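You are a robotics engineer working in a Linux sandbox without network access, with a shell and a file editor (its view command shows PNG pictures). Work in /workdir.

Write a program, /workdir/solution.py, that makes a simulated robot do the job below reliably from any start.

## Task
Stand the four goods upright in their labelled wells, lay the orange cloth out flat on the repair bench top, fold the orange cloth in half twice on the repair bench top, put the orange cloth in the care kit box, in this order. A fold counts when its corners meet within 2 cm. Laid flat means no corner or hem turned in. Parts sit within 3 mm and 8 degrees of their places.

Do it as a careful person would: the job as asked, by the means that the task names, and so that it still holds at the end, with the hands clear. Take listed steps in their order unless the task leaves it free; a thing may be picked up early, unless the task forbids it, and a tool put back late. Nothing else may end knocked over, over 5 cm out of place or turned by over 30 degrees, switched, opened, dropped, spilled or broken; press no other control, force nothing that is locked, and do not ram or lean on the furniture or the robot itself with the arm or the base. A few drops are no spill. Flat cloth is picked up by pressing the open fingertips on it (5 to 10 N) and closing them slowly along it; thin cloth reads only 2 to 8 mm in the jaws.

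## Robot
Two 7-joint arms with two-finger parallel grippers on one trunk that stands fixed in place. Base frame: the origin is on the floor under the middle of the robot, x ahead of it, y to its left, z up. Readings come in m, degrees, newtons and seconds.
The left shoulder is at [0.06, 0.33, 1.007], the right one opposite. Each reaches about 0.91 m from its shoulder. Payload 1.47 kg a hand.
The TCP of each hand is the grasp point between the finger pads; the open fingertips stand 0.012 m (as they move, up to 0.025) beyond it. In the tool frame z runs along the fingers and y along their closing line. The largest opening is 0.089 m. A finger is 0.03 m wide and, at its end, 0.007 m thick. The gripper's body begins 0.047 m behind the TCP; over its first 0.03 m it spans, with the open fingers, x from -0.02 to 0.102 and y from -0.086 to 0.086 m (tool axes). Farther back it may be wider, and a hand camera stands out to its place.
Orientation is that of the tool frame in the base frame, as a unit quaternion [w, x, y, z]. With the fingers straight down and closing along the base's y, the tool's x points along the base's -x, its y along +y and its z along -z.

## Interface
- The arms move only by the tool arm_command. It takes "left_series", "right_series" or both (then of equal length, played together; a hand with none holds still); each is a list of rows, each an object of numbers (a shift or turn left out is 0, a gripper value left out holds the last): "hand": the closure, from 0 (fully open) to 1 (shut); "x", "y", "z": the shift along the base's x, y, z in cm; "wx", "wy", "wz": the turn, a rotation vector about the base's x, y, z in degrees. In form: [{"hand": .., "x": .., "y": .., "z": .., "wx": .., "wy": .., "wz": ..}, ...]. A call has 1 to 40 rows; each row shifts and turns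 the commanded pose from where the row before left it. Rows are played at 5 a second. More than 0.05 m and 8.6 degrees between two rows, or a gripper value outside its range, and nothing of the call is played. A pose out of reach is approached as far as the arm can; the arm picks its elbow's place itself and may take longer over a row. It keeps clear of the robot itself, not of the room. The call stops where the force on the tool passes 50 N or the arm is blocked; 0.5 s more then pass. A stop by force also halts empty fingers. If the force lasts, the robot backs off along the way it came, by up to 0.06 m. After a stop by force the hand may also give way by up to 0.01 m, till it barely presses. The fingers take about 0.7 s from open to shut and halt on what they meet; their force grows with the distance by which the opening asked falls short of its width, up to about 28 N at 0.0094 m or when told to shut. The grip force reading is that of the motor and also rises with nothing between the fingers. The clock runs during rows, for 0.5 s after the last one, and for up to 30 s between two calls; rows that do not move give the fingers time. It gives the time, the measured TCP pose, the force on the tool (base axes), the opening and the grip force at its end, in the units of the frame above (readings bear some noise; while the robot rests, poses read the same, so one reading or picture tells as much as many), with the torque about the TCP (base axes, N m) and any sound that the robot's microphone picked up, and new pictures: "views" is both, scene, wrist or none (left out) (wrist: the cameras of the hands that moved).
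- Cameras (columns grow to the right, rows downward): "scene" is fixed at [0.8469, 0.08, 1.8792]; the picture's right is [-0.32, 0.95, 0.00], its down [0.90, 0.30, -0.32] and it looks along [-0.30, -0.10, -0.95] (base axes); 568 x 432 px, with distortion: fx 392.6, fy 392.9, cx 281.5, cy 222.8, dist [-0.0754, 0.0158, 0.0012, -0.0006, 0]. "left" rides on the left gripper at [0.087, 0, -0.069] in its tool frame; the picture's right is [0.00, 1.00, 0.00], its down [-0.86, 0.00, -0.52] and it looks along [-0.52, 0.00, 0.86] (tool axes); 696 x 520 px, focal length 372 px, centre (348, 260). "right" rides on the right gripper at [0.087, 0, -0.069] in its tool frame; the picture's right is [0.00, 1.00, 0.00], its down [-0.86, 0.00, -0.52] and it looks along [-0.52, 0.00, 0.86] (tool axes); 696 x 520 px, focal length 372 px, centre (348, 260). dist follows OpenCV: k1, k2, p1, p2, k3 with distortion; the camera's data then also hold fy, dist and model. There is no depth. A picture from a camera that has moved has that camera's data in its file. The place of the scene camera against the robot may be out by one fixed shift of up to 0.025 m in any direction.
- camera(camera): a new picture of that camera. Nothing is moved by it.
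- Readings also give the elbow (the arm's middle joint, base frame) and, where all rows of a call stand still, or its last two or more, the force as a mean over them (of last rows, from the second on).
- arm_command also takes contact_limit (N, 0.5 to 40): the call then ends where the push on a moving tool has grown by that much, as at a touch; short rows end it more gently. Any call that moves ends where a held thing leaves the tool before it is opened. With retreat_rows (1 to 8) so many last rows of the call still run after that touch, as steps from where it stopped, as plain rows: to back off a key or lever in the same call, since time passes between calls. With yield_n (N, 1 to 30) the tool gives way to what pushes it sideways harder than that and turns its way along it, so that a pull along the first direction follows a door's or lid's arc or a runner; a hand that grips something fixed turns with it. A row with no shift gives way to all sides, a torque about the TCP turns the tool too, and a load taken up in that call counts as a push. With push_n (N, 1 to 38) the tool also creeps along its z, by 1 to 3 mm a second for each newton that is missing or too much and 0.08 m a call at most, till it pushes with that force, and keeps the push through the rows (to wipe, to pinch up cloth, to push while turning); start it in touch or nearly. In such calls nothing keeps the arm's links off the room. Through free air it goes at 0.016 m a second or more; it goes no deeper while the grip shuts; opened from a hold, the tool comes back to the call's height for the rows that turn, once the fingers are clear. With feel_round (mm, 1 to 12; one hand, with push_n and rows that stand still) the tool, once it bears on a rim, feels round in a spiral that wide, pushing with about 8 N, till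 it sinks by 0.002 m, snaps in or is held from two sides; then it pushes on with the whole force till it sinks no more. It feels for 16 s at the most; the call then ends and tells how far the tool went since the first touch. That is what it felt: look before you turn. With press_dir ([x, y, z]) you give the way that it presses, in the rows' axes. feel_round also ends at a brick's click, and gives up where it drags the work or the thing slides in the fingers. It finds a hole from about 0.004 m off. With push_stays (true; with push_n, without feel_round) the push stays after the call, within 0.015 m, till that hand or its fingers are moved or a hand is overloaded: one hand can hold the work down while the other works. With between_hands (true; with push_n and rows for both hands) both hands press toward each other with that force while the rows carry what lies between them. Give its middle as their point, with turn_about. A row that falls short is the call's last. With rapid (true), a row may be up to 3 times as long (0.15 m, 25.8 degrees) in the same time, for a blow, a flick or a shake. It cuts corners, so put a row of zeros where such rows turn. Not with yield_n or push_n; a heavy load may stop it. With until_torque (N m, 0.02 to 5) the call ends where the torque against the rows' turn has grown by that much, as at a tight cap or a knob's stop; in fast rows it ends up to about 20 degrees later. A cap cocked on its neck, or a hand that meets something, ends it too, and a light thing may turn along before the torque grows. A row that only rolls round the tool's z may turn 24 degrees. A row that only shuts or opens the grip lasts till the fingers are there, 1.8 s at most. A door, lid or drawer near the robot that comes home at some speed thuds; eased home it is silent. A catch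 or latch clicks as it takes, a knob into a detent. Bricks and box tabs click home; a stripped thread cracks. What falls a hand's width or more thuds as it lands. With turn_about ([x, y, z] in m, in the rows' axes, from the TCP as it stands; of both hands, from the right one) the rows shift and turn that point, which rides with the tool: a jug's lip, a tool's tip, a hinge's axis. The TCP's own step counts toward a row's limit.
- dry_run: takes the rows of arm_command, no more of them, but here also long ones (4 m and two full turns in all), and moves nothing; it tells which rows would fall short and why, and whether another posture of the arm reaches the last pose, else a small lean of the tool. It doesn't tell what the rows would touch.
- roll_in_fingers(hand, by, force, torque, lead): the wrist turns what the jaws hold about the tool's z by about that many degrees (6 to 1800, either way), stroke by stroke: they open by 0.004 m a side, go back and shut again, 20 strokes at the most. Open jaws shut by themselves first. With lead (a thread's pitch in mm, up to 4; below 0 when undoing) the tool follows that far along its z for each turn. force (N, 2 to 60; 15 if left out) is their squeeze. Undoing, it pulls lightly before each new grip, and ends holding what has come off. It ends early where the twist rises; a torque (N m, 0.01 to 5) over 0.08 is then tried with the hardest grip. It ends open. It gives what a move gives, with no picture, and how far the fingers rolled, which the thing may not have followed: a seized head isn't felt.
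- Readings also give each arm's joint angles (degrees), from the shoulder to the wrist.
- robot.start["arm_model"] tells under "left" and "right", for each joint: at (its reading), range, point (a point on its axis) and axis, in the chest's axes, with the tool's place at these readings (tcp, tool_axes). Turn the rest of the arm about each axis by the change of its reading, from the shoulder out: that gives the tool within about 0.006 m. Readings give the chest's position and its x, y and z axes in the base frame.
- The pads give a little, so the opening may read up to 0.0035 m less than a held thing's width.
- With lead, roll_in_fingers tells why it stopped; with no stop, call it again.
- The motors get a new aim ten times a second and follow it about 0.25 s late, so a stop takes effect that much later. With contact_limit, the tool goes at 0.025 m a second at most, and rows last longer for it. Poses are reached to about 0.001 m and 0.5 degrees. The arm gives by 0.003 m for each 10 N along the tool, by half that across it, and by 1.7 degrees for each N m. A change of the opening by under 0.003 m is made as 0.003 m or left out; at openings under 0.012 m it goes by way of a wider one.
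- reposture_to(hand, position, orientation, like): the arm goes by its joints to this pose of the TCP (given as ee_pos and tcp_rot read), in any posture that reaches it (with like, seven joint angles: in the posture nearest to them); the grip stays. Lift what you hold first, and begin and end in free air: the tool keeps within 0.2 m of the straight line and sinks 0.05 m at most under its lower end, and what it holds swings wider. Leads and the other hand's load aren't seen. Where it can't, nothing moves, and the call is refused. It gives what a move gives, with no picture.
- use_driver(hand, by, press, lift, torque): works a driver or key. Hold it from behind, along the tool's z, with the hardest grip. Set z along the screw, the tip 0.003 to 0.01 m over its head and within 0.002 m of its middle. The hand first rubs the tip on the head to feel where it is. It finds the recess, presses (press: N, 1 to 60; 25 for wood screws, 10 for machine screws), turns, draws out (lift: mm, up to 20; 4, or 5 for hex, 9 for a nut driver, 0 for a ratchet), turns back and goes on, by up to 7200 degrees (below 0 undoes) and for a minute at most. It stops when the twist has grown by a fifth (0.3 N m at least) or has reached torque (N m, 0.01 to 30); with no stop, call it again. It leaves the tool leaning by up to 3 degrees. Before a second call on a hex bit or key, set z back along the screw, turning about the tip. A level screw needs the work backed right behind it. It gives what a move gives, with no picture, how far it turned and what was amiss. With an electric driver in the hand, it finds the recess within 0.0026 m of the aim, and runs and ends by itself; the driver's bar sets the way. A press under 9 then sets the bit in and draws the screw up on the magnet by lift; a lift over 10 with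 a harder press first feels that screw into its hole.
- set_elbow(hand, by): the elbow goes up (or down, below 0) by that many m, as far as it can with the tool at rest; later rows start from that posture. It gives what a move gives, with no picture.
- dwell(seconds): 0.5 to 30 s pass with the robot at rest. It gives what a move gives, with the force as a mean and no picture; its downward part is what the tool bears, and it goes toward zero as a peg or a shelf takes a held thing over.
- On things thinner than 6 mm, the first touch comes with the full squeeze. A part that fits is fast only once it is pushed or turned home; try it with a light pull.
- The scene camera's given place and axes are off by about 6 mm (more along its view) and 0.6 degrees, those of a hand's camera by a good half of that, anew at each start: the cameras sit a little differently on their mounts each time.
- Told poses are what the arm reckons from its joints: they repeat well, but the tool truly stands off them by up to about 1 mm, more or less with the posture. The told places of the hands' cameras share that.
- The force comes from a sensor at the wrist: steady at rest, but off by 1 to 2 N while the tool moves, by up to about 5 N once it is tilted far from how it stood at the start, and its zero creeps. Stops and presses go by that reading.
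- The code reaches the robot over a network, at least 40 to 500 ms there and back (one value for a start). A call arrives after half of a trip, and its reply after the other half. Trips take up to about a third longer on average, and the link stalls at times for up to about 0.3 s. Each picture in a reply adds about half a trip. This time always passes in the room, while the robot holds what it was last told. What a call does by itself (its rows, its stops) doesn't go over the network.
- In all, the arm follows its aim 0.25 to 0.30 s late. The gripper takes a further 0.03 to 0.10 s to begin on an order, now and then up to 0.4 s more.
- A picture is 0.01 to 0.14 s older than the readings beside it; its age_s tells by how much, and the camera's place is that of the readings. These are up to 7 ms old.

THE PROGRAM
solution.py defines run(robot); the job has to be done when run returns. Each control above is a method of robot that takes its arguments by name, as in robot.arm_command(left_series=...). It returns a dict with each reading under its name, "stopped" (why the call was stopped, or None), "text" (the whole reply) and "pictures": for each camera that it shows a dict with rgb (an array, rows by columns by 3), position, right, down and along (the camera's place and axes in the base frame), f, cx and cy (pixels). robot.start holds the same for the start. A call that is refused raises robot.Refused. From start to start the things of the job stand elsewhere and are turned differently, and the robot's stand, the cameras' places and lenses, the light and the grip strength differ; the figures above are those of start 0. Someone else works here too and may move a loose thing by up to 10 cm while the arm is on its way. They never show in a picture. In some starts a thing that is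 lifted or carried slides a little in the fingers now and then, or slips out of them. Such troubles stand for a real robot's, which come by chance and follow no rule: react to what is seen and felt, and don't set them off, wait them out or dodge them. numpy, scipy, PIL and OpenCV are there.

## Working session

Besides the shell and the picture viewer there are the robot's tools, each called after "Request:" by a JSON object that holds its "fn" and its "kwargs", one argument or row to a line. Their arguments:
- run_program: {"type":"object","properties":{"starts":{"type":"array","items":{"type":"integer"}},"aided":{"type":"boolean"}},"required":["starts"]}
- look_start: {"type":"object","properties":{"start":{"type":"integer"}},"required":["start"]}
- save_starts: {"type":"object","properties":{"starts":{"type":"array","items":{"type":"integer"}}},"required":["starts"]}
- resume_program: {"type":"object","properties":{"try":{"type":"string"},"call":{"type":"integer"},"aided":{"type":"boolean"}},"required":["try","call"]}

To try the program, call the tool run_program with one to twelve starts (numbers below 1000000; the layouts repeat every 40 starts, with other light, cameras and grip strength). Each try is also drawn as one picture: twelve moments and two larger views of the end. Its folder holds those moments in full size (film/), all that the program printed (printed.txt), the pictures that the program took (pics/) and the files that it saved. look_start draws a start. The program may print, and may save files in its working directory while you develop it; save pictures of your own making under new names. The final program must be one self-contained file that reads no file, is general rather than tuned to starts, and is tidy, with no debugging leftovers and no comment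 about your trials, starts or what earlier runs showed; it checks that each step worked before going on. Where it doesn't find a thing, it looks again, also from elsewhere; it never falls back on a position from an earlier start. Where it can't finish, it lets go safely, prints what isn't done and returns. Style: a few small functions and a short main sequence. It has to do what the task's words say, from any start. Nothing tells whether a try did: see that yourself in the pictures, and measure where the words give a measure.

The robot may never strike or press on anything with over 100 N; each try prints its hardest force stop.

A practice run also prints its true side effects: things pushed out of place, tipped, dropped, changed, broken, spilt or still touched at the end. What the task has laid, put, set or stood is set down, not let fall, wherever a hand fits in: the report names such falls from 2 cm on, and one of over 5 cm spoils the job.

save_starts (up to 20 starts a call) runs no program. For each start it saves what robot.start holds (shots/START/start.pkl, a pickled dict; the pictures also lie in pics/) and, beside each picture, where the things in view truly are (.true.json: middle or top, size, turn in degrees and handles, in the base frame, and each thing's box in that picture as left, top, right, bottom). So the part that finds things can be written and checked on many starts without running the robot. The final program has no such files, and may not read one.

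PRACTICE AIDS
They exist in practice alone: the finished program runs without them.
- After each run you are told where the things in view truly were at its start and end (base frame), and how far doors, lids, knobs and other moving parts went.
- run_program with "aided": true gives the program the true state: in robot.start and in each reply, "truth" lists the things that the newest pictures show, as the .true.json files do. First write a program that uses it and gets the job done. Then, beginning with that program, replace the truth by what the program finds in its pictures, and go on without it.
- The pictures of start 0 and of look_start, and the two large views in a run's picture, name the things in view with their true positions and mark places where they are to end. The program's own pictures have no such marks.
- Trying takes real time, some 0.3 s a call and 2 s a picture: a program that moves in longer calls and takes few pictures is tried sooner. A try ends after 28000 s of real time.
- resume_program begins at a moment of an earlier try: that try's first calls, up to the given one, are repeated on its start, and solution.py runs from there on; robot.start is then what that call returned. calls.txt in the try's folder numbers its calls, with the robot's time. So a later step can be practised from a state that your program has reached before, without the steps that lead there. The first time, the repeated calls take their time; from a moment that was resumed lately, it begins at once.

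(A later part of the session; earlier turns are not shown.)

```bash
cd /workdir && cat b.sh && cat build.py && wc -l src/*.py dev/*.py && cat src/core.py
```

```text
#!/bin/sh
cd /workdir && python3 build.py src/core.py src/see.py src/goods.py src/cloth.py src/main.py "$@"
import sys,re
args=sys.argv[1:]
final='--final' in args
files=[a for a in args if not a.startswith('--')]
parts=[open(f).read().strip('\n') for f in files]
if final:
    s='\n\n\n'.join(parts)+'\n'
    s=''.join(l for l in s.splitlines(True) if not l.rstrip().endswith('#D'))
else:
    s='\n\n\n'.join(parts[:1]+[open('dev/dbg.py').read()]+parts[1:])+'\n'
open('solution.py','w').write(s)
compile(s,'solution.py','exec')
   486 src/cloth.py
   296 src/core.py
   271 src/goods.py
    28 src/main.py
   172 src/see.py
    52 dev/base0.py
    27 dev/cl0.py
   342 dev/cloth_v2.py
    18 dev/col.py
    11 dev/d14.py
    92 dev/dbg.py
    17 dev/e1.py
    31 dev/e2.py
    23 dev/e3.py
    12 dev/gap.py
    36 dev/kin.py
    11 dev/lg.py
    15 dev/lk.py
    15 dev/mos.py
    10 dev/off.py
     8 dev/r1.py
    16 dev/summ.py
    12 dev/t1.py
    37 dev/t2.py
    43 dev/t3.py
    33 dev/t4.py
    13 dev/t5.py
    26 dev/util.py
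    37 dev/x1.py
    28 dev/x2.py
    29 dev/x3.py
    45 dev/x4.py
    82 dev/xlib.py
  2374 total
from contextlib import suppress
from itertools import product

import cv2
import numpy as np
from scipy.ndimage import map_coordinates
from scipy.optimize import least_squares
from scipy.spatial.transform import Rotation as Rot

HANDS = ('left', 'right')
OTHER = {'left': 'right', 'right': 'left'}
SIGN = {'left': 1, 'right': -1}
UP = np.array([0.0, 0.0, 1.0])
FINGERS_DOWN = np.diag([1.0, -1.0, -1.0])
OPEN = 0.089        # largest opening of the jaws
TIP = 0.025         # from the TCP to the ends of the nearly shut fingers
BENCH_Z = 0.76
FRONT, BACK = 0.475, 0.87   # the edges of the bench top


class Trouble(Exception):
    """A step did not go as planned."""


# ---------------------------------------------------------------- geometry

def unit(v):
    return np.asarray(v, float) / max(np.linalg.norm(v), 1e-9)


def wrap(degrees, period=360):
    return (degrees + period / 2) % period - period / 2


def bearing(v):
    return float(np.degrees(np.arctan2(v[1], v[0])))


def heading(degrees):
    return np.array([np.cos(np.radians(degrees)), np.sin(np.radians(degrees))])


def above(xy, height):
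    return np.array([xy[0], xy[1], BENCH_Z + height])


def turn(rotvec):
    return cv2.Rodrigues(np.radians(np.array(rotvec, float)))[0]


def fingertip(opening):
    """How far the fingertips stand beyond the TCP."""
    return np.sqrt(0.055 ** 2 - (opening / 2 - 0.009) ** 2) - 0.03


def climb(score, start, steps, halvings):
    """Coordinate search for the highest score; returns it with its parameters."""
    best, place = score(start), np.array(start, float)
    for size in 0.5 ** np.arange(halvings + 1):
        before = -np.inf
        while best > before:
            before = best
            for step in size * np.r_[steps, -steps]:
                while (value := score(place + step)) > best:
                    best, place = value, place + step
    return best, place


def attitude(yaw, lean=(0.0, 0.0)):
    """Tool axes: camera on the side `yaw`, fingers swung from straight down toward the level vector `lean`."""
    return turn([lean[1], -lean[0], 0]) @ turn(UP * yaw) @ FINGERS_DOWN


def yaw_and_lean(axes):
    lean = unit(axes[:2, 2]) * np.degrees(np.arccos(np.clip(-axes[2, 2], -1, 1)))
    return bearing(turn([-lean[1], lean[0], 0]) @ axes[:, 0]), lean


# ---------------------------------------------------------------- pictures

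def project(pic, points):
    d = np.asarray(points, float) - pic['position']
    depth = np.maximum(d @ pic['along'], 1e-3)
    x, y = d @ pic['right'] / depth, d @ pic['down'] / depth
    if 'dist' in pic:
        k1, k2, p1, p2, k3 = pic['dist']
        r = x * x + y * y
        s = 1 + r * (k1 + r * (k2 + r * k3))
        x, y = x * s + 2 * p1 * x * y + p2 * (r + 2 * x * x), y * s + p1 * (r + 2 * y * y) + 2 * p2 * x * y
    return np.stack([pic['cx'] + pic['f'] * x, pic['cy'] + pic.get('fy', pic['f']) * y], -1)


def remounted(pic, error):
    """The picture with its camera shifted along its own axes and rolled about its view."""
    axes = np.array([pic['right'], pic['down'], pic['along']]).T
    right, down, _ = (axes @ turn(UP * error[3])).T
    return dict(pic, position=pic['position'] + axes @ error[:3], right=right, down=down)


class Plan:
    """A picture redrawn as a map of a level plane; rows run along x, columns along y."""

    def __init__(self, pic, low, high, height=0.0, step=0.001):
        self.low, self.step = np.array(low, float), step
        x, y = np.meshgrid(np.arange(low[0], high[0], step), np.arange(low[1], high[1], step), indexing='ij')
        self.uv = project(pic, np.stack([x, y, np.full_like(x, BENCH_Z + height)], -1)).astype(np.float32)
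        self.rgb = self.redraw(pic['rgb'])

    def redraw(self, image):
        return cv2.remap(image, self.uv[..., 0], self.uv[..., 1], cv2.INTER_LINEAR)

    def place(self, pixels):
        return self.low + np.asarray(pixels, float)[..., ::-1] * self.step


def balanced(pic):
    """The picture without its colour cast, judged by the dark grey of the bench top."""
    seen = Plan(pic, (0.5, -0.6), (0.85, 0.7), step=0.005).rgb.reshape(-1, 3).astype(float)
    seen = seen[seen.min(1) > 15]
    if len(seen) < 500:
        return pic['rgb']
    grey = seen[seen.max(1) <= np.percentile(seen.max(1), 30)]
    gain = np.clip([1.015, 1, 1.09] / np.median(grey / grey[:, 1:2], 0), 0.88, 1.12)
    return np.clip(pic['rgb'] * np.where(pic['rgb'] < 250, gain, 1), 0, 255).astype(np.uint8)


def colour_mask(rgb, name):
    """Where the picture has that colour. Glare shifts warm hues to yellow, but keeps their ratio of blue to green."""
    rgb = cv2.GaussianBlur(rgb.astype(np.float32) / 255, (0, 0), 0.7)
    hue, saturation, value = cv2.split(cv2.cvtColor(rgb, cv2.COLOR_RGB2HSV))
    pale, glare = rgb[..., 2] / (rgb[..., 1] + 1e-6), value > 0.95
    amid_orange = cv2.blur(np.float32((abs(hue - 22) < 14) & (saturation > 0.47)), (61, 61)) > 0.05
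    low, high, test = {
        'orange': (8, 31 + 31 * glare, np.where(glare, pale < 0.66, (saturation > 0.47) & (value > 0.2))),
        'yellow': (43, 66, pale < np.where(amid_orange, 0.4, 0.58)),
        'wood': (30, 62, (pale > 0.62) & (saturation > 0.13) & (value > 0.35)),
        'red': (-14, 14, saturation > 0.4),
        'green': (100, 170, saturation > 0.3),
        'blue': (178, 226, (saturation > 0.42) & (value > 0.22))}[name]
    return (((hue - low) % 360 < high - low) & (value > 0.14) & test).astype(np.uint8)


def disc(size):
    return cv2.getStructuringElement(cv2.MORPH_ELLIPSE, (size, size))


def outlines(mask):
    found = cv2.findContours(mask, cv2.RETR_EXTERNAL, cv2.CHAIN_APPROX_NONE)[0]
    return [c[:, 0] for c in sorted(found, key=cv2.contourArea, reverse=True)]


def area(polygon):
    return cv2.contourArea(np.asarray(polygon, np.float32))


# ---------------------------------------------------------------- arms

class Rig:
    """The robot with its newest readings, moved by absolute poses."""

    def __init__(self, robot):
        self.robot, self.last = robot, robot.start
        chest = np.array(robot.start['chest position'])
        self.shoulder = {h: chest + robot.start['arm_model'][h]['point'][0] for h in HANDS}
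        self.rest = {h: (self.shoulder[h] + [0.35, 0.13 * SIGN[h], 0.05], attitude(0, (5, 0))) for h in HANDS}
        self.mount = {h: np.zeros(4) for h in HANDS}
        self.closure = dict.fromkeys(HANDS, 0)

    def pose(self, hand):
        w, x, y, z = self.last[hand + '_tcp_rot']
        return np.array(self.last[hand + '_ee_pos']), Rot.from_quat([x, y, z, w]).as_matrix()

    def tip(self, hand):
        position, axes = self.pose(hand)
        return position + TIP * axes[:, 2]

    def yaw(self, hand):
        return self.unwound(hand, *self.pose(hand))[3]

    def opening(self, hand):
        return self.last[hand + '_opening']

    def holds(self, hand):
        return self.closure[hand] == 1 and self.opening(hand) > 0.0008

    def force(self, hand):
        return np.array(self.last[hand + '_ft_force'])

    def azimuth(self, hand, point):
        return bearing(np.asarray(point)[:2] - self.shoulder[hand][:2])

    def stretch(self, hand, position, axes):
        """How far the arm is extended in this pose; 1 is straight."""
        wrist = position - 0.247 * axes[:, 2] - self.shoulder[hand]
        along = wrist @ axes[:, 2]
        return np.hypot(along, np.linalg.norm(wrist - along * axes[:, 2]) - 0.076) / 0.649

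    def reaching(self, hand, tip, yaw, lean=(0.0, 0.0), limit=0.975):
        """The pose with the fingertips at `tip`, leaning outward no more than the arm's reach demands."""
        outward = heading(self.azimuth(hand, tip))
        for extra in range(62):
            axes = attitude(yaw, np.asarray(lean) + extra * outward)
            position = tip - TIP * axes[:, 2]
            if self.stretch(hand, position, axes) < limit:
                break
        return position, axes

    def unwound(self, hand, position, axes):
        """A pose as x, y, z, yaw, lean; between two of these the last joint never crosses its stop."""
        yaw, lean = yaw_and_lean(axes)
        ahead = self.azimuth(hand, position - 0.247 * axes[:, 2])
        return np.r_[position, ahead + wrap(yaw - ahead), lean]

    def command(self, series, **options):
        self.last = self.robot.arm_command(**{h + '_series': rows for h, rows in series.items()}, **options)
        self.closure.update({h: row['hand'] for h, rows in series.items() for row in rows if 'hand' in row})
        trace(self, series, options)  #D
        return self.last['stopped']

    def rows(self, paths, step):
        """Rows that take each hand through its poses, all hands in step, easing in and out."""
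        knots = {h: np.array([self.unwound(h, *p) for p in [self.pose(h), *poses]]) for h, poses in paths.items()}
        legs = np.array([np.diff(k, axis=0) for k in knots.values()])
        cost = np.maximum(np.linalg.norm(legs[..., :3], axis=2) / step,
                          np.linalg.norm(legs[..., 3:], axis=2) / 7.0).max(0) + 1e-6
        marks = np.r_[0, np.cumsum(cost)]
        pace = np.r_[0.3, 0.7, np.ones(int(np.ceil(marks[-1] - 2))), 0.7, 0.3] if marks[-1] > 1 else np.ones(2)
        times = np.r_[0, np.cumsum(pace)] / pace.sum() * marks[-1]
        series = {}
        for hand, k in knots.items():
            way = np.stack([np.interp(times, marks, column) for column in k.T], 1)
            axes = Rot.from_matrix([attitude(w[3], w[4:]) for w in way])
            steps = np.c_[100 * np.diff(way[:, :3], axis=0), (axes[1:] * axes[:-1].inv()).as_rotvec(degrees=True)]
            series[hand] = steps
        parts = np.ceil(np.max([np.linalg.norm(s[:, 3:], axis=1) for s in series.values()], 0) / 8.5 + 1e-9).astype(int)
        return {h: [dict(zip(('x', 'y', 'z', 'wx', 'wy', 'wz'), map(float, row)))
                    for row in np.repeat(s / parts[:, None], parts, 0)] for h, s in series.items()}

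    def move(self, paths, step=0.045, opening=None, slack=0.012, **options):
        """Takes each hand in `paths` through its list of poses; tells whether a touch that was asked for ended it."""
        series = self.rows(paths, step)
        if opening is not None:
            for rows in series.values():
                rows[0]['hand'] = closure(opening)
        for first in range(0, max(map(len, series.values())), 40):
            stopped = self.command({h: rows[first:first + 40] for h, rows in series.items()}, **options)
            if stopped and 'as was asked' in stopped:
                return True
            if stopped:
                raise Trouble(stopped)
        if any(np.linalg.norm(self.pose(h)[0] - poses[-1][0]) > slack for h, poses in paths.items()):
            raise Trouble('a pose is out of reach')
        return False

    def view(self, hand, xy, height, yaw, lean=0, opening=OPEN):
        """A picture with the fingertips at a height over a place, leaning toward the camera's side."""
        self.park(OTHER[hand])
        self.move({hand: [self.reaching(hand, above(xy, height), yaw, lean * heading(yaw))]}, opening=opening, slack=0.1)
        return self.picture(hand)

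    def raised(self, hand, pose, height):
        """The pose with its fingertips at least that high."""
        tip = pose[0] + TIP * pose[1][:, 2]
        return self.reaching(hand, above(tip, max(height, tip[2] - BENCH_Z)), *yaw_and_lean(pose[1]))

    def shift(self, hand, by, **options):
        position, axes = self.pose(hand)
        return self.move({hand: [(position + by, axes)]}, **options)

    def park(self, *hands):
        away = [h for h in hands if np.linalg.norm(self.pose(h)[0] - self.rest[h][0]) > 0.01]
        if away:
            self.move({h: [self.raised(h, self.pose(h), 0.14), self.rest[h]] for h in away}, slack=np.inf)
        for hand in away:
            if np.abs(self.last[hand + '_joint angles'][:5:2]).max() > 45:
                self.untwist(hand)

    def untwist(self, hand):
        """Goes to the rest pose with the camera on the far side and the joints in the middle of their range."""
        position, axes = self.rest[hand]
        x, y, z, w = Rot.from_matrix(axes).as_quat()
        self.last = self.robot.reposture_to(hand=hand, position=position.tolist(), orientation=[w, x, y, z],
                                            like=[0, -17, 0, 125, 0, 55, 0])
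        log('untwist', hand, self.last[hand + '_joint angles'])  #D

    def grip(self, hands, opening, rows=3):
        self.command({h: [{'hand': closure(opening)}] + [{}] * (rows - 1) for h in hands})

    def picture(self, hand):
        pic = dict(self.robot.camera(camera=hand)['pictures'][hand])
        return remounted(dict(pic, rgb=balanced(pic)), self.mount[hand])


def closure(opening):
    return float(np.clip(1 - opening / OPEN, 0, 1))
```

```bash
cd /workdir && cat src/cloth.py
```

```text
# ---------------------------------------------------------------- the stand

def look_for_stand(rig, bench):
    """The (x, y, yaw) of the empty stand's small middle holder; the yaw points to the board's right or far end."""
    for dy in (-0.53, -0.65, -0.4):
        plan = Plan(rig.view('right', (0.62, bench.box[1] + dy), 0.3, 0, 28), (FRONT + 0.01, -0.75), (BACK - 0.02, 0.2), 0.006, 0.002)
        mask = cv2.morphologyEx(cv2.morphologyEx(colour_mask(plan.rgb, 'wood'), cv2.MORPH_OPEN, disc(3)), cv2.MORPH_CLOSE, disc(7))
        for outline in outlines(mask)[:3]:
            corners = cv2.boxPoints(cv2.minAreaRect(np.float32(plan.place(outline))))
            short, long = sorted(np.diff(corners[:3], axis=0), key=np.linalg.norm)
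            log('stand', corners.mean(0), np.linalg.norm([short, long], axis=1), bearing(long), (tr('stand') or {}).get('centre'))  #D
            if np.allclose(np.linalg.norm([short, long], axis=1), (0.09, 0.25), atol=0.015):
                yaw = wrap(bearing(long) + 50, 180) - 50
                return np.r_[corners.mean(0) + 0.018 * heading(yaw), yaw]
    raise Trouble('the stand is not in view')


def move_stand(rig, start, end):
    def pose(place, height):
        return fingertip_pose(rig, 'right', place[:2], height, place[2]) or rig.reaching('right', above(place, height), place[2])
    rig.move({'right': [pose(start, 0.04)]}, opening=0.06)
    rig.move({'right': [pose(start, 0.009)]}, contact_limit=5)
    rig.grip(['right'], 0, 2)
    log('stand grip', rig.opening('right'), rig.tip('right'))  #D
    if not 0.01 < rig.opening('right') < 0.045:
        raise Trouble('the fingers missed the stand')
    rig.move({'right': [pose(start, 0.014), pose(end, 0.014)]}, step=0.015)
    rig.move({'right': [pose(end, 0.008)]}, contact_limit=4)
    release(rig, 'right', 0.03)


def move_stand_aside(rig, bench):
    """Turns the stand end-on within the length of bench that it took up, to make room for the cloth."""
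    place = look_for_stand(rig, bench)
    if bench.stand_home is None or abs(place[2] - bench.stand_home[2]) < 5:
        bench.stand_home = place
    aside = bench.stand_home[1] - 0.06
    move_stand(rig, place, (0.66, aside, 0))
    low, high = aside + 0.045 + 0.22, bench.box[1] - BOX[1] - 0.22
    bench.lane = np.clip(0, low, high) if low < high else (low + high) / 2


def put_stand_back(rig, bench):
    move_stand(rig, look_for_stand(rig, bench), bench.stand_home)
    if not np.allclose(look_for_stand(rig, bench), bench.stand_home, 0, (0.02, 0.02, 10)):
        raise Trouble('the stand is not in its place')


# ---------------------------------------------------------------- seeing the cloth

SIDE = 0.29         # side of the square cloth
OVERHANG = 0.026    # how far it is slid over the bench's edge to be gripped flat


def look_at_cloth(rig, bench):
    """The cloth's outline on the bench as seen from straight above: anticlockwise, a point a mm."""
    spots = [bench.lane, bench.box[1], bench.lane - 0.25]
    for count, y in enumerate(spots):
        plan = Plan(rig.view('left' if y > 0 else 'right', (0.62, y), 0.35, 0, 28), (0.4, y - 0.35), (0.93, y + 0.35), 0.002)
        mask = cv2.morphologyEx(colour_mask(plan.rgb, 'orange'), cv2.MORPH_CLOSE, disc(5))
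        found = [o for o in outlines(cv2.morphologyEx(mask, cv2.MORPH_OPEN, disc(3))) if plan.place(o.mean(0))[0] < BACK]
        if found and area(found[0]) > 3000:
            outline = resampled(plan.place(found[0]))
            if abs(outline[:, 1] - y).max() < 0.2 or abs(outline[:, 1].mean() - y) < 0.04 or count > 3:
                snap('cloth', plan, [c.point for c in corners_of(outline) if c.score > 0.01], [], rig, outline)  #D
                return outline
            spots.insert(count + 1, outline[:, 1].mean())
    raise Trouble('the cloth is not in view')


def resampled(outline):
    if cv2.contourArea(outline.astype(np.float32), True) < 0:
        outline = outline[::-1]
    outline = np.mean([np.roll(outline, k, 0) for k in (-1, 0, 1)], 0)
    closed = np.r_[outline, outline[:1]]
    length = np.r_[0, np.cumsum(np.linalg.norm(np.diff(closed, axis=0), axis=1))]
    return np.stack([np.interp(np.arange(0, length[-1], 0.001), length, c) for c in closed.T], 1)


def straight_run(outline, start, way):
    """The end of the straight stretch of the outline that begins at index `start`."""
    points = outline[(start + way * np.arange(min(340, len(outline) // 2))) % len(outline)] - outline[start]
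    for n in range(12, len(points), 2):
        along = unit(points[n])
        if np.abs(points[:n] @ [-along[1], along[0]]).max() > 0.003 + 0.00003 * n:
            break
    return outline[start] + points[n - 4]


class Corner:
    """A sharp point of the outline, with the straight edges that leave it anticlockwise and clockwise."""

    def __init__(self, outline, index):
        self.point = outline[index]
        self.ends = [straight_run(outline, index, way) for way in (1, -1)]
        self.lengths = [np.linalg.norm(end - self.point) for end in self.ends]
        self.edges = [unit(outline[(index + way * int(np.clip(1000 * n, 15, 50))) % len(outline)]
                           - outline[(index + way * 4) % len(outline)]) for way, n in zip((1, -1), self.lengths)]
        self.angle = (bearing(self.edges[1]) - bearing(self.edges[0])) % 360
        self.inward = heading(bearing(self.edges[0]) + self.angle / 2)
        self.score = (min(min(self.lengths), 0.1) + 0.3 * min(max(self.lengths), 0.1)) * np.exp(-((self.angle - 88) / 25) ** 2)


def corners_of(outline):
    ahead, behind = np.roll(outline, -10, 0) - outline, outline - np.roll(outline, 10, 0)
    bend = wrap(np.degrees(np.arctan2(ahead[:, 1], ahead[:, 0]) - np.arctan2(behind[:, 1], behind[:, 0])))
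    peak = np.max([np.roll(bend, k) for k in range(-12, 13)], 0)
    return [Corner(outline, i) for i in np.flatnonzero((bend >= peak) & (bend > min(30, bend.max() - 1)))]


def quadrilateral(outline):
    """The four corners of a roughly oblong outline, anticlockwise from the one that is nearest and most to the left."""
    box = cv2.boxPoints(cv2.minAreaRect(outline.astype(np.float32)))
    ways = [unit(unit(box[k] - box[k - 1]) + unit(box[k] - box[k - 3])) for k in range(4)]
    ways.sort(key=lambda w: (bearing(w) - 90) % 360)
    return np.array([outline[np.argmax(outline @ w)] for w in ways])


def sides(quad):
    return np.linalg.norm(np.roll(quad, -1, 0) - quad, axis=1)


def bluntness(outline, corner):
    """How much is missing from the tip of a right-angled corner, judged by its width just behind the tip."""
    depth = (outline - corner) @ unit(outline.mean(0) - corner)
    return area(outline[depth < 0.025]) / 0.05 - 0.0125


def has_shape(outline, folds):
    """Whether the outline is that of the flat cloth folded so often."""
    quad = quadrilateral(outline)
    size = SIDE * np.array([[1, 1], [0.5, 1], [0.5, 0.5]][folds])
    excess = np.r_[np.sort(sides(quad)) - np.repeat(size, 2), np.linalg.norm(quad[:2] - quad[2:], axis=1) - np.linalg.norm(size)]
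    blunt = max(bluntness(outline, corner) for corner in quad)
    log('shape', folds, area(outline) / size.prod(), np.round(1000 * excess), [round(1000 * bluntness(outline, c)) for c in quad])  #D
    if folds == 0:
        return area(outline) > 0.95 * size.prod() and excess.min() > -0.016 and blunt < 0.008
    return 0.85 < area(outline) / size.prod() < 1.25 and abs(excess).max() < 0.03


# ---------------------------------------------------------------- fingertips on the cloth

def fingertip_pose(rig, hand, spot, height, yaw):
    """Both fingertips at one height over `spot`: if the reach demands a lean, it is about their closing line."""
    way = heading(yaw) * np.sign(heading(yaw) @ heading(rig.azimuth(hand, spot)))
    for lean in range(33):
        axes = attitude(yaw, lean * way)
        position = above(spot, height + 0.014 * np.sin(np.radians(lean))) - TIP * axes[:, 2]
        if rig.stretch(hand, position, axes) < 0.985:
            return position, axes
    return None


def aim(rig, hand, middle, outward, travel=0.0):
    """The pose and direction for jaws that work along `outward`, or as near it as the reach allows."""
    liked = rig.azimuth(hand, middle) + 75 * SIGN[hand]
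    for askew in (0, 15, -15, 30, -30, 45, -45):
        way = heading(bearing(outward) + askew)
        if pose := fingertip_pose(rig, hand, middle + travel * way, 0.002, liked + wrap(bearing(way) + 90 - liked, 180)):
            return (pose[0] - np.r_[travel * way, 0], pose[1]), way
    return None


def touch_down(rig, poses, opening):
    rig.park(*(h for h in HANDS if h not in poses and not rig.holds(h)))
    poses = {h: lifted(pose, fingertip(opening) - TIP) for h, pose in poses.items()}
    rig.move({h: [rig.raised(h, pose, 0.06), lifted(pose, 0.02)] for h, pose in poses.items()}, opening=opening)
    rig.move({h: [pose] for h, pose in poses.items()}, contact_limit=8)


def work_jaws(rig, ways, widths, **options):
    """Takes the jaws through these widths such that only the finger toward each hand's way moves."""
    series = {}
    for hand, way in ways.items():
        _, across, along = rig.pose(hand)[1].T
        rows = series[hand] = [{} for _ in range(len(widths) + 2)]
        for k, (was, width) in enumerate(zip(widths, widths[1:])):
            shift = (width - was) / 2 * across * np.sign(across[:2] @ way) - (fingertip(width) - fingertip(was)) * along
            rows[k + 2].update(zip('xyz', map(float, 100 * shift)))
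            rows[k + 3].update(hand=closure(width), wz=0.3 * (-1) ** k)
    rig.command(series, **options)


def rise(rig, hands, height=0.06):
    rig.move({h: [rig.raised(h, rig.pose(h), height)] for h in hands}, step=0.03)


def let_go(rig, hands):
    rig.grip(hands, 0.04)
    rise(rig, hands, 0.1)


def pinch(rig, aims):
    """Presses the open fingertips on the cloth and sweeps the outer one in; a hand that misses tries farther in."""
    if not all(aims.values()):
        raise Trouble('the cloth is out of reach')
    for deeper in (0, 0.012):
        touch_down(rig, {h: (position - np.r_[deeper * way, 0], axes) for h, ((position, axes), way) in aims.items()}, 0.054)
        work_jaws(rig, {h: way for h, (_, way) in aims.items()}, np.r_[np.linspace(0.054, 0.012, 5), 0], push_n=7)
        log_cloth(rig, 'pinched', aims)  #D
        aims = {h: aims[h] for h in aims if not 0.001 < rig.opening(h) < 0.022}
        if not aims:
            return
        let_go(rig, list(aims))
    raise Trouble('the fingers do not catch the cloth')


def stroke(rig, start, outward):
    """One fingertip pins the cloth at `start` while the other brushes 7 cm outward over it."""
    for hand in sorted(HANDS, key=lambda h: -SIGN[h] * (start[1] + 0.07 * outward[1])):
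        if aimed := aim(rig, hand, start, outward, 0.045):
            (position, axes), way = aimed
            touch_down(rig, {hand: (position, turn([2 * way[1], -2 * way[0], 0]) @ axes)}, 0.012)
            work_jaws(rig, {hand: way}, np.linspace(0.012, 0.086, 10), push_n=5)
            return rise(rig, [hand])


def slide(rig, start, end, twist):
    """Moves and turns the whole cloth under the open fingertips."""
    hand = 'left' if start[1] + end[1] > 0 else 'right'
    if not (pose := fingertip_pose(rig, hand, start, 0.003, rig.azimuth(hand, start))):
        raise Trouble('the cloth is out of reach')
    touch_down(rig, {hand: pose}, 0.065)
    parts = np.linspace(0, 1, int(np.clip(max(np.linalg.norm(end - start) / 0.012, abs(twist) / 4), 3, 36)))
    steps = np.diff(np.c_[np.outer(parts, 100 * (end - start)), twist * np.minimum(1, 1.3 * parts)], axis=0)
    rig.command({hand: [{}] * 3 + [dict(zip(('x', 'y', 'wz'), map(float, step))) for step in steps] + [{}]}, push_n=5)
    rise(rig, [hand])


# ---------------------------------------------------------------- laying the cloth flat

def is_free(bench, point):
    return FRONT + 0.005 < point[0] < BACK - 0.02 and -0.2 < point[1] - bench.lane and point[1] < bench.box[1] - BOX[1] - 0.03


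def choose_pair(rig, bench, outline, handicap):
    """The two most corner-like points to lift the cloth by, with the hands' aims; None for those if it must be turned first."""
    choices = []
    for left, right in product(corners_of(outline), repeat=2):
        span = left.point - right.point
        gap, skew = np.linalg.norm(span), wrap(bearing(span) - 90)
        if gap < 0.15 or abs(skew) > 90:
            continue
        joined = any(n > 0.7 * gap and unit(end - a.point) @ unit(b.point - a.point) > 0.97
                     for a, b in ((left, right), (right, left)) if a.score > 0.05 for n, end in zip(a.lengths, a.ends))
        score = left.score + right.score + 0.04 * joined + 0.1 * min(gap, 0.25) - 3 * area(outline) * (gap > 1.12 * SIDE)
        if area(outline) > 0.85 * SIDE ** 2:
            score += 0.3 * ((outline.mean(0) - left.point) @ heading(skew) > 0)
        aims = {h: aim(rig, h, c.point + 0.019 * c.inward, -c.inward) for h, c in zip(HANDS, (left, right))}
        handy = abs(skew) < 40 and all(aims.values()) and is_free(bench, left.point) and is_free(bench, right.point)
        choices.append((score - handicap * (not handy), (left, right), skew, aims if handy else None))
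    return max(choices, key=lambda c: c[0])[1:] if choices else (None, 0, None)


def both(rig, middle, gap, height, yaws):
    return {h: rig.reaching(h, above(np.add(middle, (0, SIGN[h] * gap / 2)), height), yaws[h], (0, -12 * SIGN[h])) for h in HANDS}


def through(stages):
    return {h: [stage[h] for stage in stages] for h in stages[0]}


def pull_taut(rig, middle, height, gap, yaws):
    """Parts the hands till the cloth between them begins to pull; returns their distance."""
    slack = np.inf
    while True:
        rig.move(through([both(rig, middle, gap, height, yaws)]), step=0.03)
        if not all(map(rig.holds, HANDS)):
            raise Trouble('the cloth slipped out')
        pull = (rig.force('right')[1] - rig.force('left')[1]) / 2
        slack = min(slack + 0.1, pull)
        if pull - slack > 0.7 or gap > 1.35 * SIDE:
            log('taut', gap, pull - slack, rig.opening('left'), rig.opening('right'))  #D
            return gap - min(0.012, (pull - slack) / 300)
        gap += 0.012 if abs(gap - 0.87 * SIDE) < 0.03 else 0.02


def spread(rig, bench, outline, pair, skew, aims):
    """Lifts the cloth by two points, pulls it taut and draws it onto the bench over the edge, which opens what is tucked under."""
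    pinch(rig, aims)
    body, yaws = skew + 180 * ((outline.mean(0) - pair[0].point) @ heading(skew) < 0), {}
    for hand, corner in zip(HANDS, pair):
        yaw = rig.yaw(hand) - skew - wrap(bearing(corner.inward) - body)
        yaws[hand] = SIGN[hand] * np.clip(SIGN[hand] * yaw + 45, -20, 125)
    gap = np.clip(0.9 * np.linalg.norm(rig.tip('left') - rig.tip('right')), 0.09, 0.78 * SIDE)
    middle, height = (0.6, bench.lane), SIDE + 0.02
    rig.move(through([{h: rig.raised(h, rig.pose(h), 0.08) for h in HANDS}, both(rig, middle, gap, height, yaws)]), step=0.03)
    gap = pull_taut(rig, middle, height, gap, yaws)
    way = [(-0.05, height), (-0.05, 0.21), (0.05, 0.07), (0.26, 0.035), (0.285, 0.018)]
    stages = [both(rig, (FRONT + x, bench.lane), gap, z, yaws) for x, z in way]
    rig.move(through(stages[:1]), step=0.025)
    rig.move(through(stages[1:]), step=0.025)
    let_go(rig, HANDS)


def trail(rig, bench, hand):
    """Lays what one hand holds along the middle of the free part of the bench."""
    rig.grip([OTHER[hand]], OPEN)
    rise(rig, [hand], 0.3)
    rig.park(OTHER[hand])
    way = [((0.62, bench.lane - 0.15 * SIGN[hand]), 0.38), ((0.62, bench.lane + 0.15 * SIGN[hand]), 0.02)]
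    rig.move({hand: [rig.reaching(hand, above(xy, height), 30 * SIGN[hand]) for xy, height in way]}, step=0.03)
    let_go(rig, [hand])


def drag_out(rig, bench, outline):
    hand = 'left' if outline[:, 1].mean() > 0 else 'right'
    corners = sorted((c for c in corners_of(outline) if is_free(bench, c.point)), key=lambda c: -c.score)
    aims = [aim(rig, hand, c.point + 0.019 * c.inward, -c.inward) for c in corners]
    pinch(rig, {hand: next(filter(None, aims), aim(rig, hand, outline.mean(0), heading(90)))})
    trail(rig, bench, hand)


def open_out(rig, bench, outline):
    pair, skew, aims = choose_pair(rig, bench, outline, 0.02)
    if pair and not aims and is_free(bench, outline.mean(0)):
        slide(rig, outline.mean(0), np.array([0.65, bench.lane]), -skew)
        outline = look_at_cloth(rig, bench)
    pair, skew, aims = choose_pair(rig, bench, outline, 1)
    if not aims:
        return drag_out(rig, bench, outline)
    try:
        spread(rig, bench, outline, pair, skew, aims)
    except Trouble as trouble:
        log('TROUBLE in spread', trouble)  #D
        if holding := [h for h in HANDS if rig.holds(h)]:
            trail(rig, bench, holding[0])
        else:
            drag_out(rig, bench, look_at_cloth(rig, bench))


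def strokes_needed(outline):
    """(start, direction) of strokes toward the places where the outline falls short of the full square."""
    edges = np.roll(outline, -25, 0) - outline
    angle = np.angle(np.sum(np.exp(4j * np.arctan2(edges[:, 1], edges[:, 0])))) / 4
    axes = turn(UP * np.degrees(angle))[:2, :2]
    local = outline @ axes
    middle, half = (local.max(0) + local.min(0)) / 2, np.ptp(local, axis=0) / 2
    half = np.maximum(half, SIDE - half)
    strokes = []
    for place in [(x, y) for y in (1, 0.35, -0.35, -1) for x in (1, 0.35, -0.35, -1) if 1 in (abs(x), abs(y))]:
        outward = unit(np.trunc(place))
        offset = middle + half * place - local
        short = np.min(offset @ outward + np.maximum(0, 5 * (np.abs(offset @ [-outward[1], outward[0]]) - 0.012)))
        if 0.012 * (0 in outward) - 0.01 * (0 not in outward) < short < 0.1:
            for depth in np.arange(0.068, max(2 * short + 0.06, 0.07), 0.045)[::-1]:
                strokes.append((axes @ (middle + half * place - depth * outward), axes @ outward))
    return strokes


def lay_flat(rig, bench, outline):
    """Opens the cloth out till it is nearly square, then strokes it for as long as that enlarges it."""
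    least = 0.78 * SIDE ** 2
    for _ in range(P['moves']):
        if area(outline) > least:
            least = area(outline) + 0.01 * SIDE ** 2
            log('strokes', len(strokes_needed(outline)))  #D
            for start, outward in strokes_needed(outline):
                stroke(rig, start, outward)
        else:
            least = 0.78 * SIDE ** 2
            open_out(rig, bench, outline)
        outline = look_at_cloth(rig, bench)
        if has_shape(outline, 0):
            return
    raise Trouble('the cloth does not come flat')


# ---------------------------------------------------------------- folding and packing the cloth

ARCH = ((0.1, 0.035), (0.4, 0.088), (0.6, 0.088), (0.92, 0.04), (1, 0.018))     # (part of the way, height) of a fold


def landings(rig, quad):
    """Where the fingertips are, and where they go when the near side is folded onto the far one."""
    tips = np.array([rig.tip(h)[:2] for h in HANDS])
    ahead, across = unit(quad[2] + quad[3] - quad[0] - quad[1]), unit(quad[3] - quad[2])
    ends = quad[:1:-1] + tips - quad[:2] - np.outer(2 * (tips - quad[:2]) @ ahead - P['over'], ahead)
    spare = (ends[0] - ends[1]) @ across - np.linalg.norm(tips[0] - tips[1])
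    return zip(HANDS, tips, ends - np.outer([0.5, -0.5], spare * across))


def stroke_far_corners(rig, quad):
    ahead, across = unit(quad[2] + quad[3] - quad[0] - quad[1]), unit(quad[3] - quad[2])
    for corner, outward in ((quad[3], unit(ahead + across)), (quad[2], unit(ahead - across))):
        stroke(rig, corner - 0.075 * outward, outward)


def fold_once(rig, bench, outline):
    """Both hands pinch the near edge at its ends and lay it on the far one."""
    quad = quadrilateral(outline)
    ahead, across = unit(quad[2] + quad[3] - quad[0] - quad[1]), unit(quad[0] - quad[1])
    pinch(rig, {h: aim(rig, h, corner - 0.022 * SIGN[h] * across + 0.009 * ahead, -ahead) for h, corner in zip(HANDS, quad)})
    rig.move({h: [rig.reaching(h, above(start + part * (end - start), height), rig.yaw(h)) for part, height in ARCH]
              for h, start, end in landings(rig, quad)}, step=0.02)
    log_cloth(rig, 'landed', HANDS)  #D
    let_go(rig, HANDS)
    log_cloth(rig, 'free', [])  #D
    stroke_far_corners(rig, quad)


def edgewise(rig, hand, tip, forward, inward):
    """The pose with the pads parallel to the bench's edge, the fingers leaning forward and toward the other hand."""
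    axes = turn([0, -forward, 0]) @ attitude(90 * SIGN[hand], (0, -inward * SIGN[hand]))
    return rig.reaching(hand, tip, *yaw_and_lean(axes))


def slide_over_edge(rig, bench, quad):
    """Slides the cloth till the side between its first two corners juts over the edge; returns its corners there."""
    ahead, middle = unit(quad[2] + quad[3] - quad[0] - quad[1]), quad.mean(0)
    middle = middle + max(0, 0.085 - (middle - quad[0]) @ ahead) * ahead
    goal = FRONT - OVERHANG + (middle - quad[:2].mean(0)) @ ahead, min(0, bench.box[1] - 0.25)
    slide(rig, middle, np.array(goal), -bearing(ahead))
    there = quadrilateral(look_at_cloth(rig, bench))
    there[:2, 0] = there[:1:-1, 0] - sides(quad)[::-2]
    log('there', there)  #D
    if abs(there[:2, 0] - FRONT + OVERHANG).max() > 0.015:
        raise Trouble('the cloth did not slide to the edge')
    return there


def grip_overhang(rig, places, inward):
    """Each hand brings its lower finger up under the jutting cloth at its y and shuts the upper one on it."""
    def poses(*way):
        paths = {h: [edgewise(rig, h, above((FRONT + x, y), z), 35, inward) for x, z in way] for h, y in places.items()}
        return {h: [(p + SIGN[h] * 0.04 * a[:, 1] + (TIP - fingertip(0.08)) * a[:, 2], a) for p, a in path] for h, path in paths.items()}
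    rig.park(*(h for h in HANDS if h not in places))
    rig.move(poses((-0.045, 0.05), (-0.045, -0.027)), opening=0.08)
    rig.move(poses((-0.01, -0.027), (-0.006, 0.006)), step=0.015)
    work_jaws(rig, dict.fromkeys(places, heading(0)), np.r_[np.linspace(0.08, 0.012, 5), 0])
    log_cloth(rig, 'flat', places); log([rig.force(h) for h in places], [rig.last[h + '_joint angles'] for h in places])  #D
    if not all(0.0019 < rig.opening(h) < 0.02 for h in places):
        raise Trouble('the fingers do not hold all layers of the cloth')


def fold_again(rig, bench, outline):
    """Turns a short side over the bench's edge; both hands grip it there and lay it on the other one."""
    quad = quadrilateral(outline)
    if sides(quad)[0] > sides(quad)[1]:
        quad = np.roll(quad, 1, 0)
    quad = slide_over_edge(rig, bench, quad)
    grip_overhang(rig, {h: corner[1] - 0.018 * SIGN[h] for h, corner in zip(HANDS, quad)}, 22)
    rig.move({h: [edgewise(rig, h, above(start + part * (end - start), height + 0.004), 28 - 38 * part, 22) for part, height in ARCH]
              for h, start, end in landings(rig, quad)}, step=0.02)
    log_cloth(rig, 'landed', HANDS)  #D
    let_go(rig, HANDS)
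    log_cloth(rig, 'free', [])  #D
    stroke_far_corners(rig, quad)


def pack(rig, bench, outline):
    """The left hand grips the last fold over the bench's edge and draws the cloth into the box over its side wall."""
    look_for_box(rig, bench)
    quad = slide_over_edge(rig, bench, quadrilateral(outline))
    grip_overhang(rig, {'left': quad[:2, 1].mean()}, 0)
    middle, lever, yaw = quad.mean(0), quad[:, 0].mean() - rig.tip('left')[0], bench.box[2]
    ready = in_box(bench.box, (-0.038, -0.22))
    way = [(middle + part * (ready - middle) - lever * heading(part * (yaw - 90)), 0.02 + 0.02 * part, part * (yaw - 90), 35 + 10 * part)
           for part in np.linspace(0, 1, 5)]
    way += [(in_box(bench.box, (-0.038, y)), z, yaw - 90, lean) for y, z, lean in ((-0.13, 0.07, 50), (-0.04, 0.06, 50), (0.055, 0.03, 40))]
    rig.move({'left': [rig.reaching('left', above(xy, z), back + 90, lean * heading(back)) for xy, z, back, lean in way]}, step=0.014)
    log_cloth(rig, 'at', ['left']); log(rig.last['left_joint angles'])  #D
    rig.grip(['left'], 0.02)
    rig.shift('left', -0.07 * rig.pose('left')[1][:, 2], step=0.015)
    rise(rig, ['left'], 0.15)


def is_packed(bench, outline):
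    local = (outline - bench.box[:2]) @ turn(UP * bench.box[2])[:2, :2]
    return np.abs(local - (-0.035, 0)).max() < 0.103


def fold_and_pack_cloth(rig, bench):
    """Looks at the cloth after every move and goes on from what it sees; a bad fold is spread out again."""
    rig.rest = {h: rig.reaching(h, above((0.6, bench.lane + 0.33 * SIGN[h]), 0.3), 0) for h in HANDS}
    folded = False
    for _ in range(12):
        outline = look_at_cloth(rig, bench)
        possible = [0] if bench.folds is None else [bench.folds + folded, bench.folds, 0]
        bench.folds = next((n for n in possible if has_shape(outline, n)), None)
        if bench.folds == 2 and is_packed(bench, outline):
            return
        if P['stop'] and bench.folds is None and len(possible) > 1: return  #D
        {None: lay_flat, 0: fold_once, 1: fold_again, 2: pack}[bench.folds](rig, bench, outline)
        folded = bench.folds in (0, 1)
    raise Trouble('the cloth does not come right')
```

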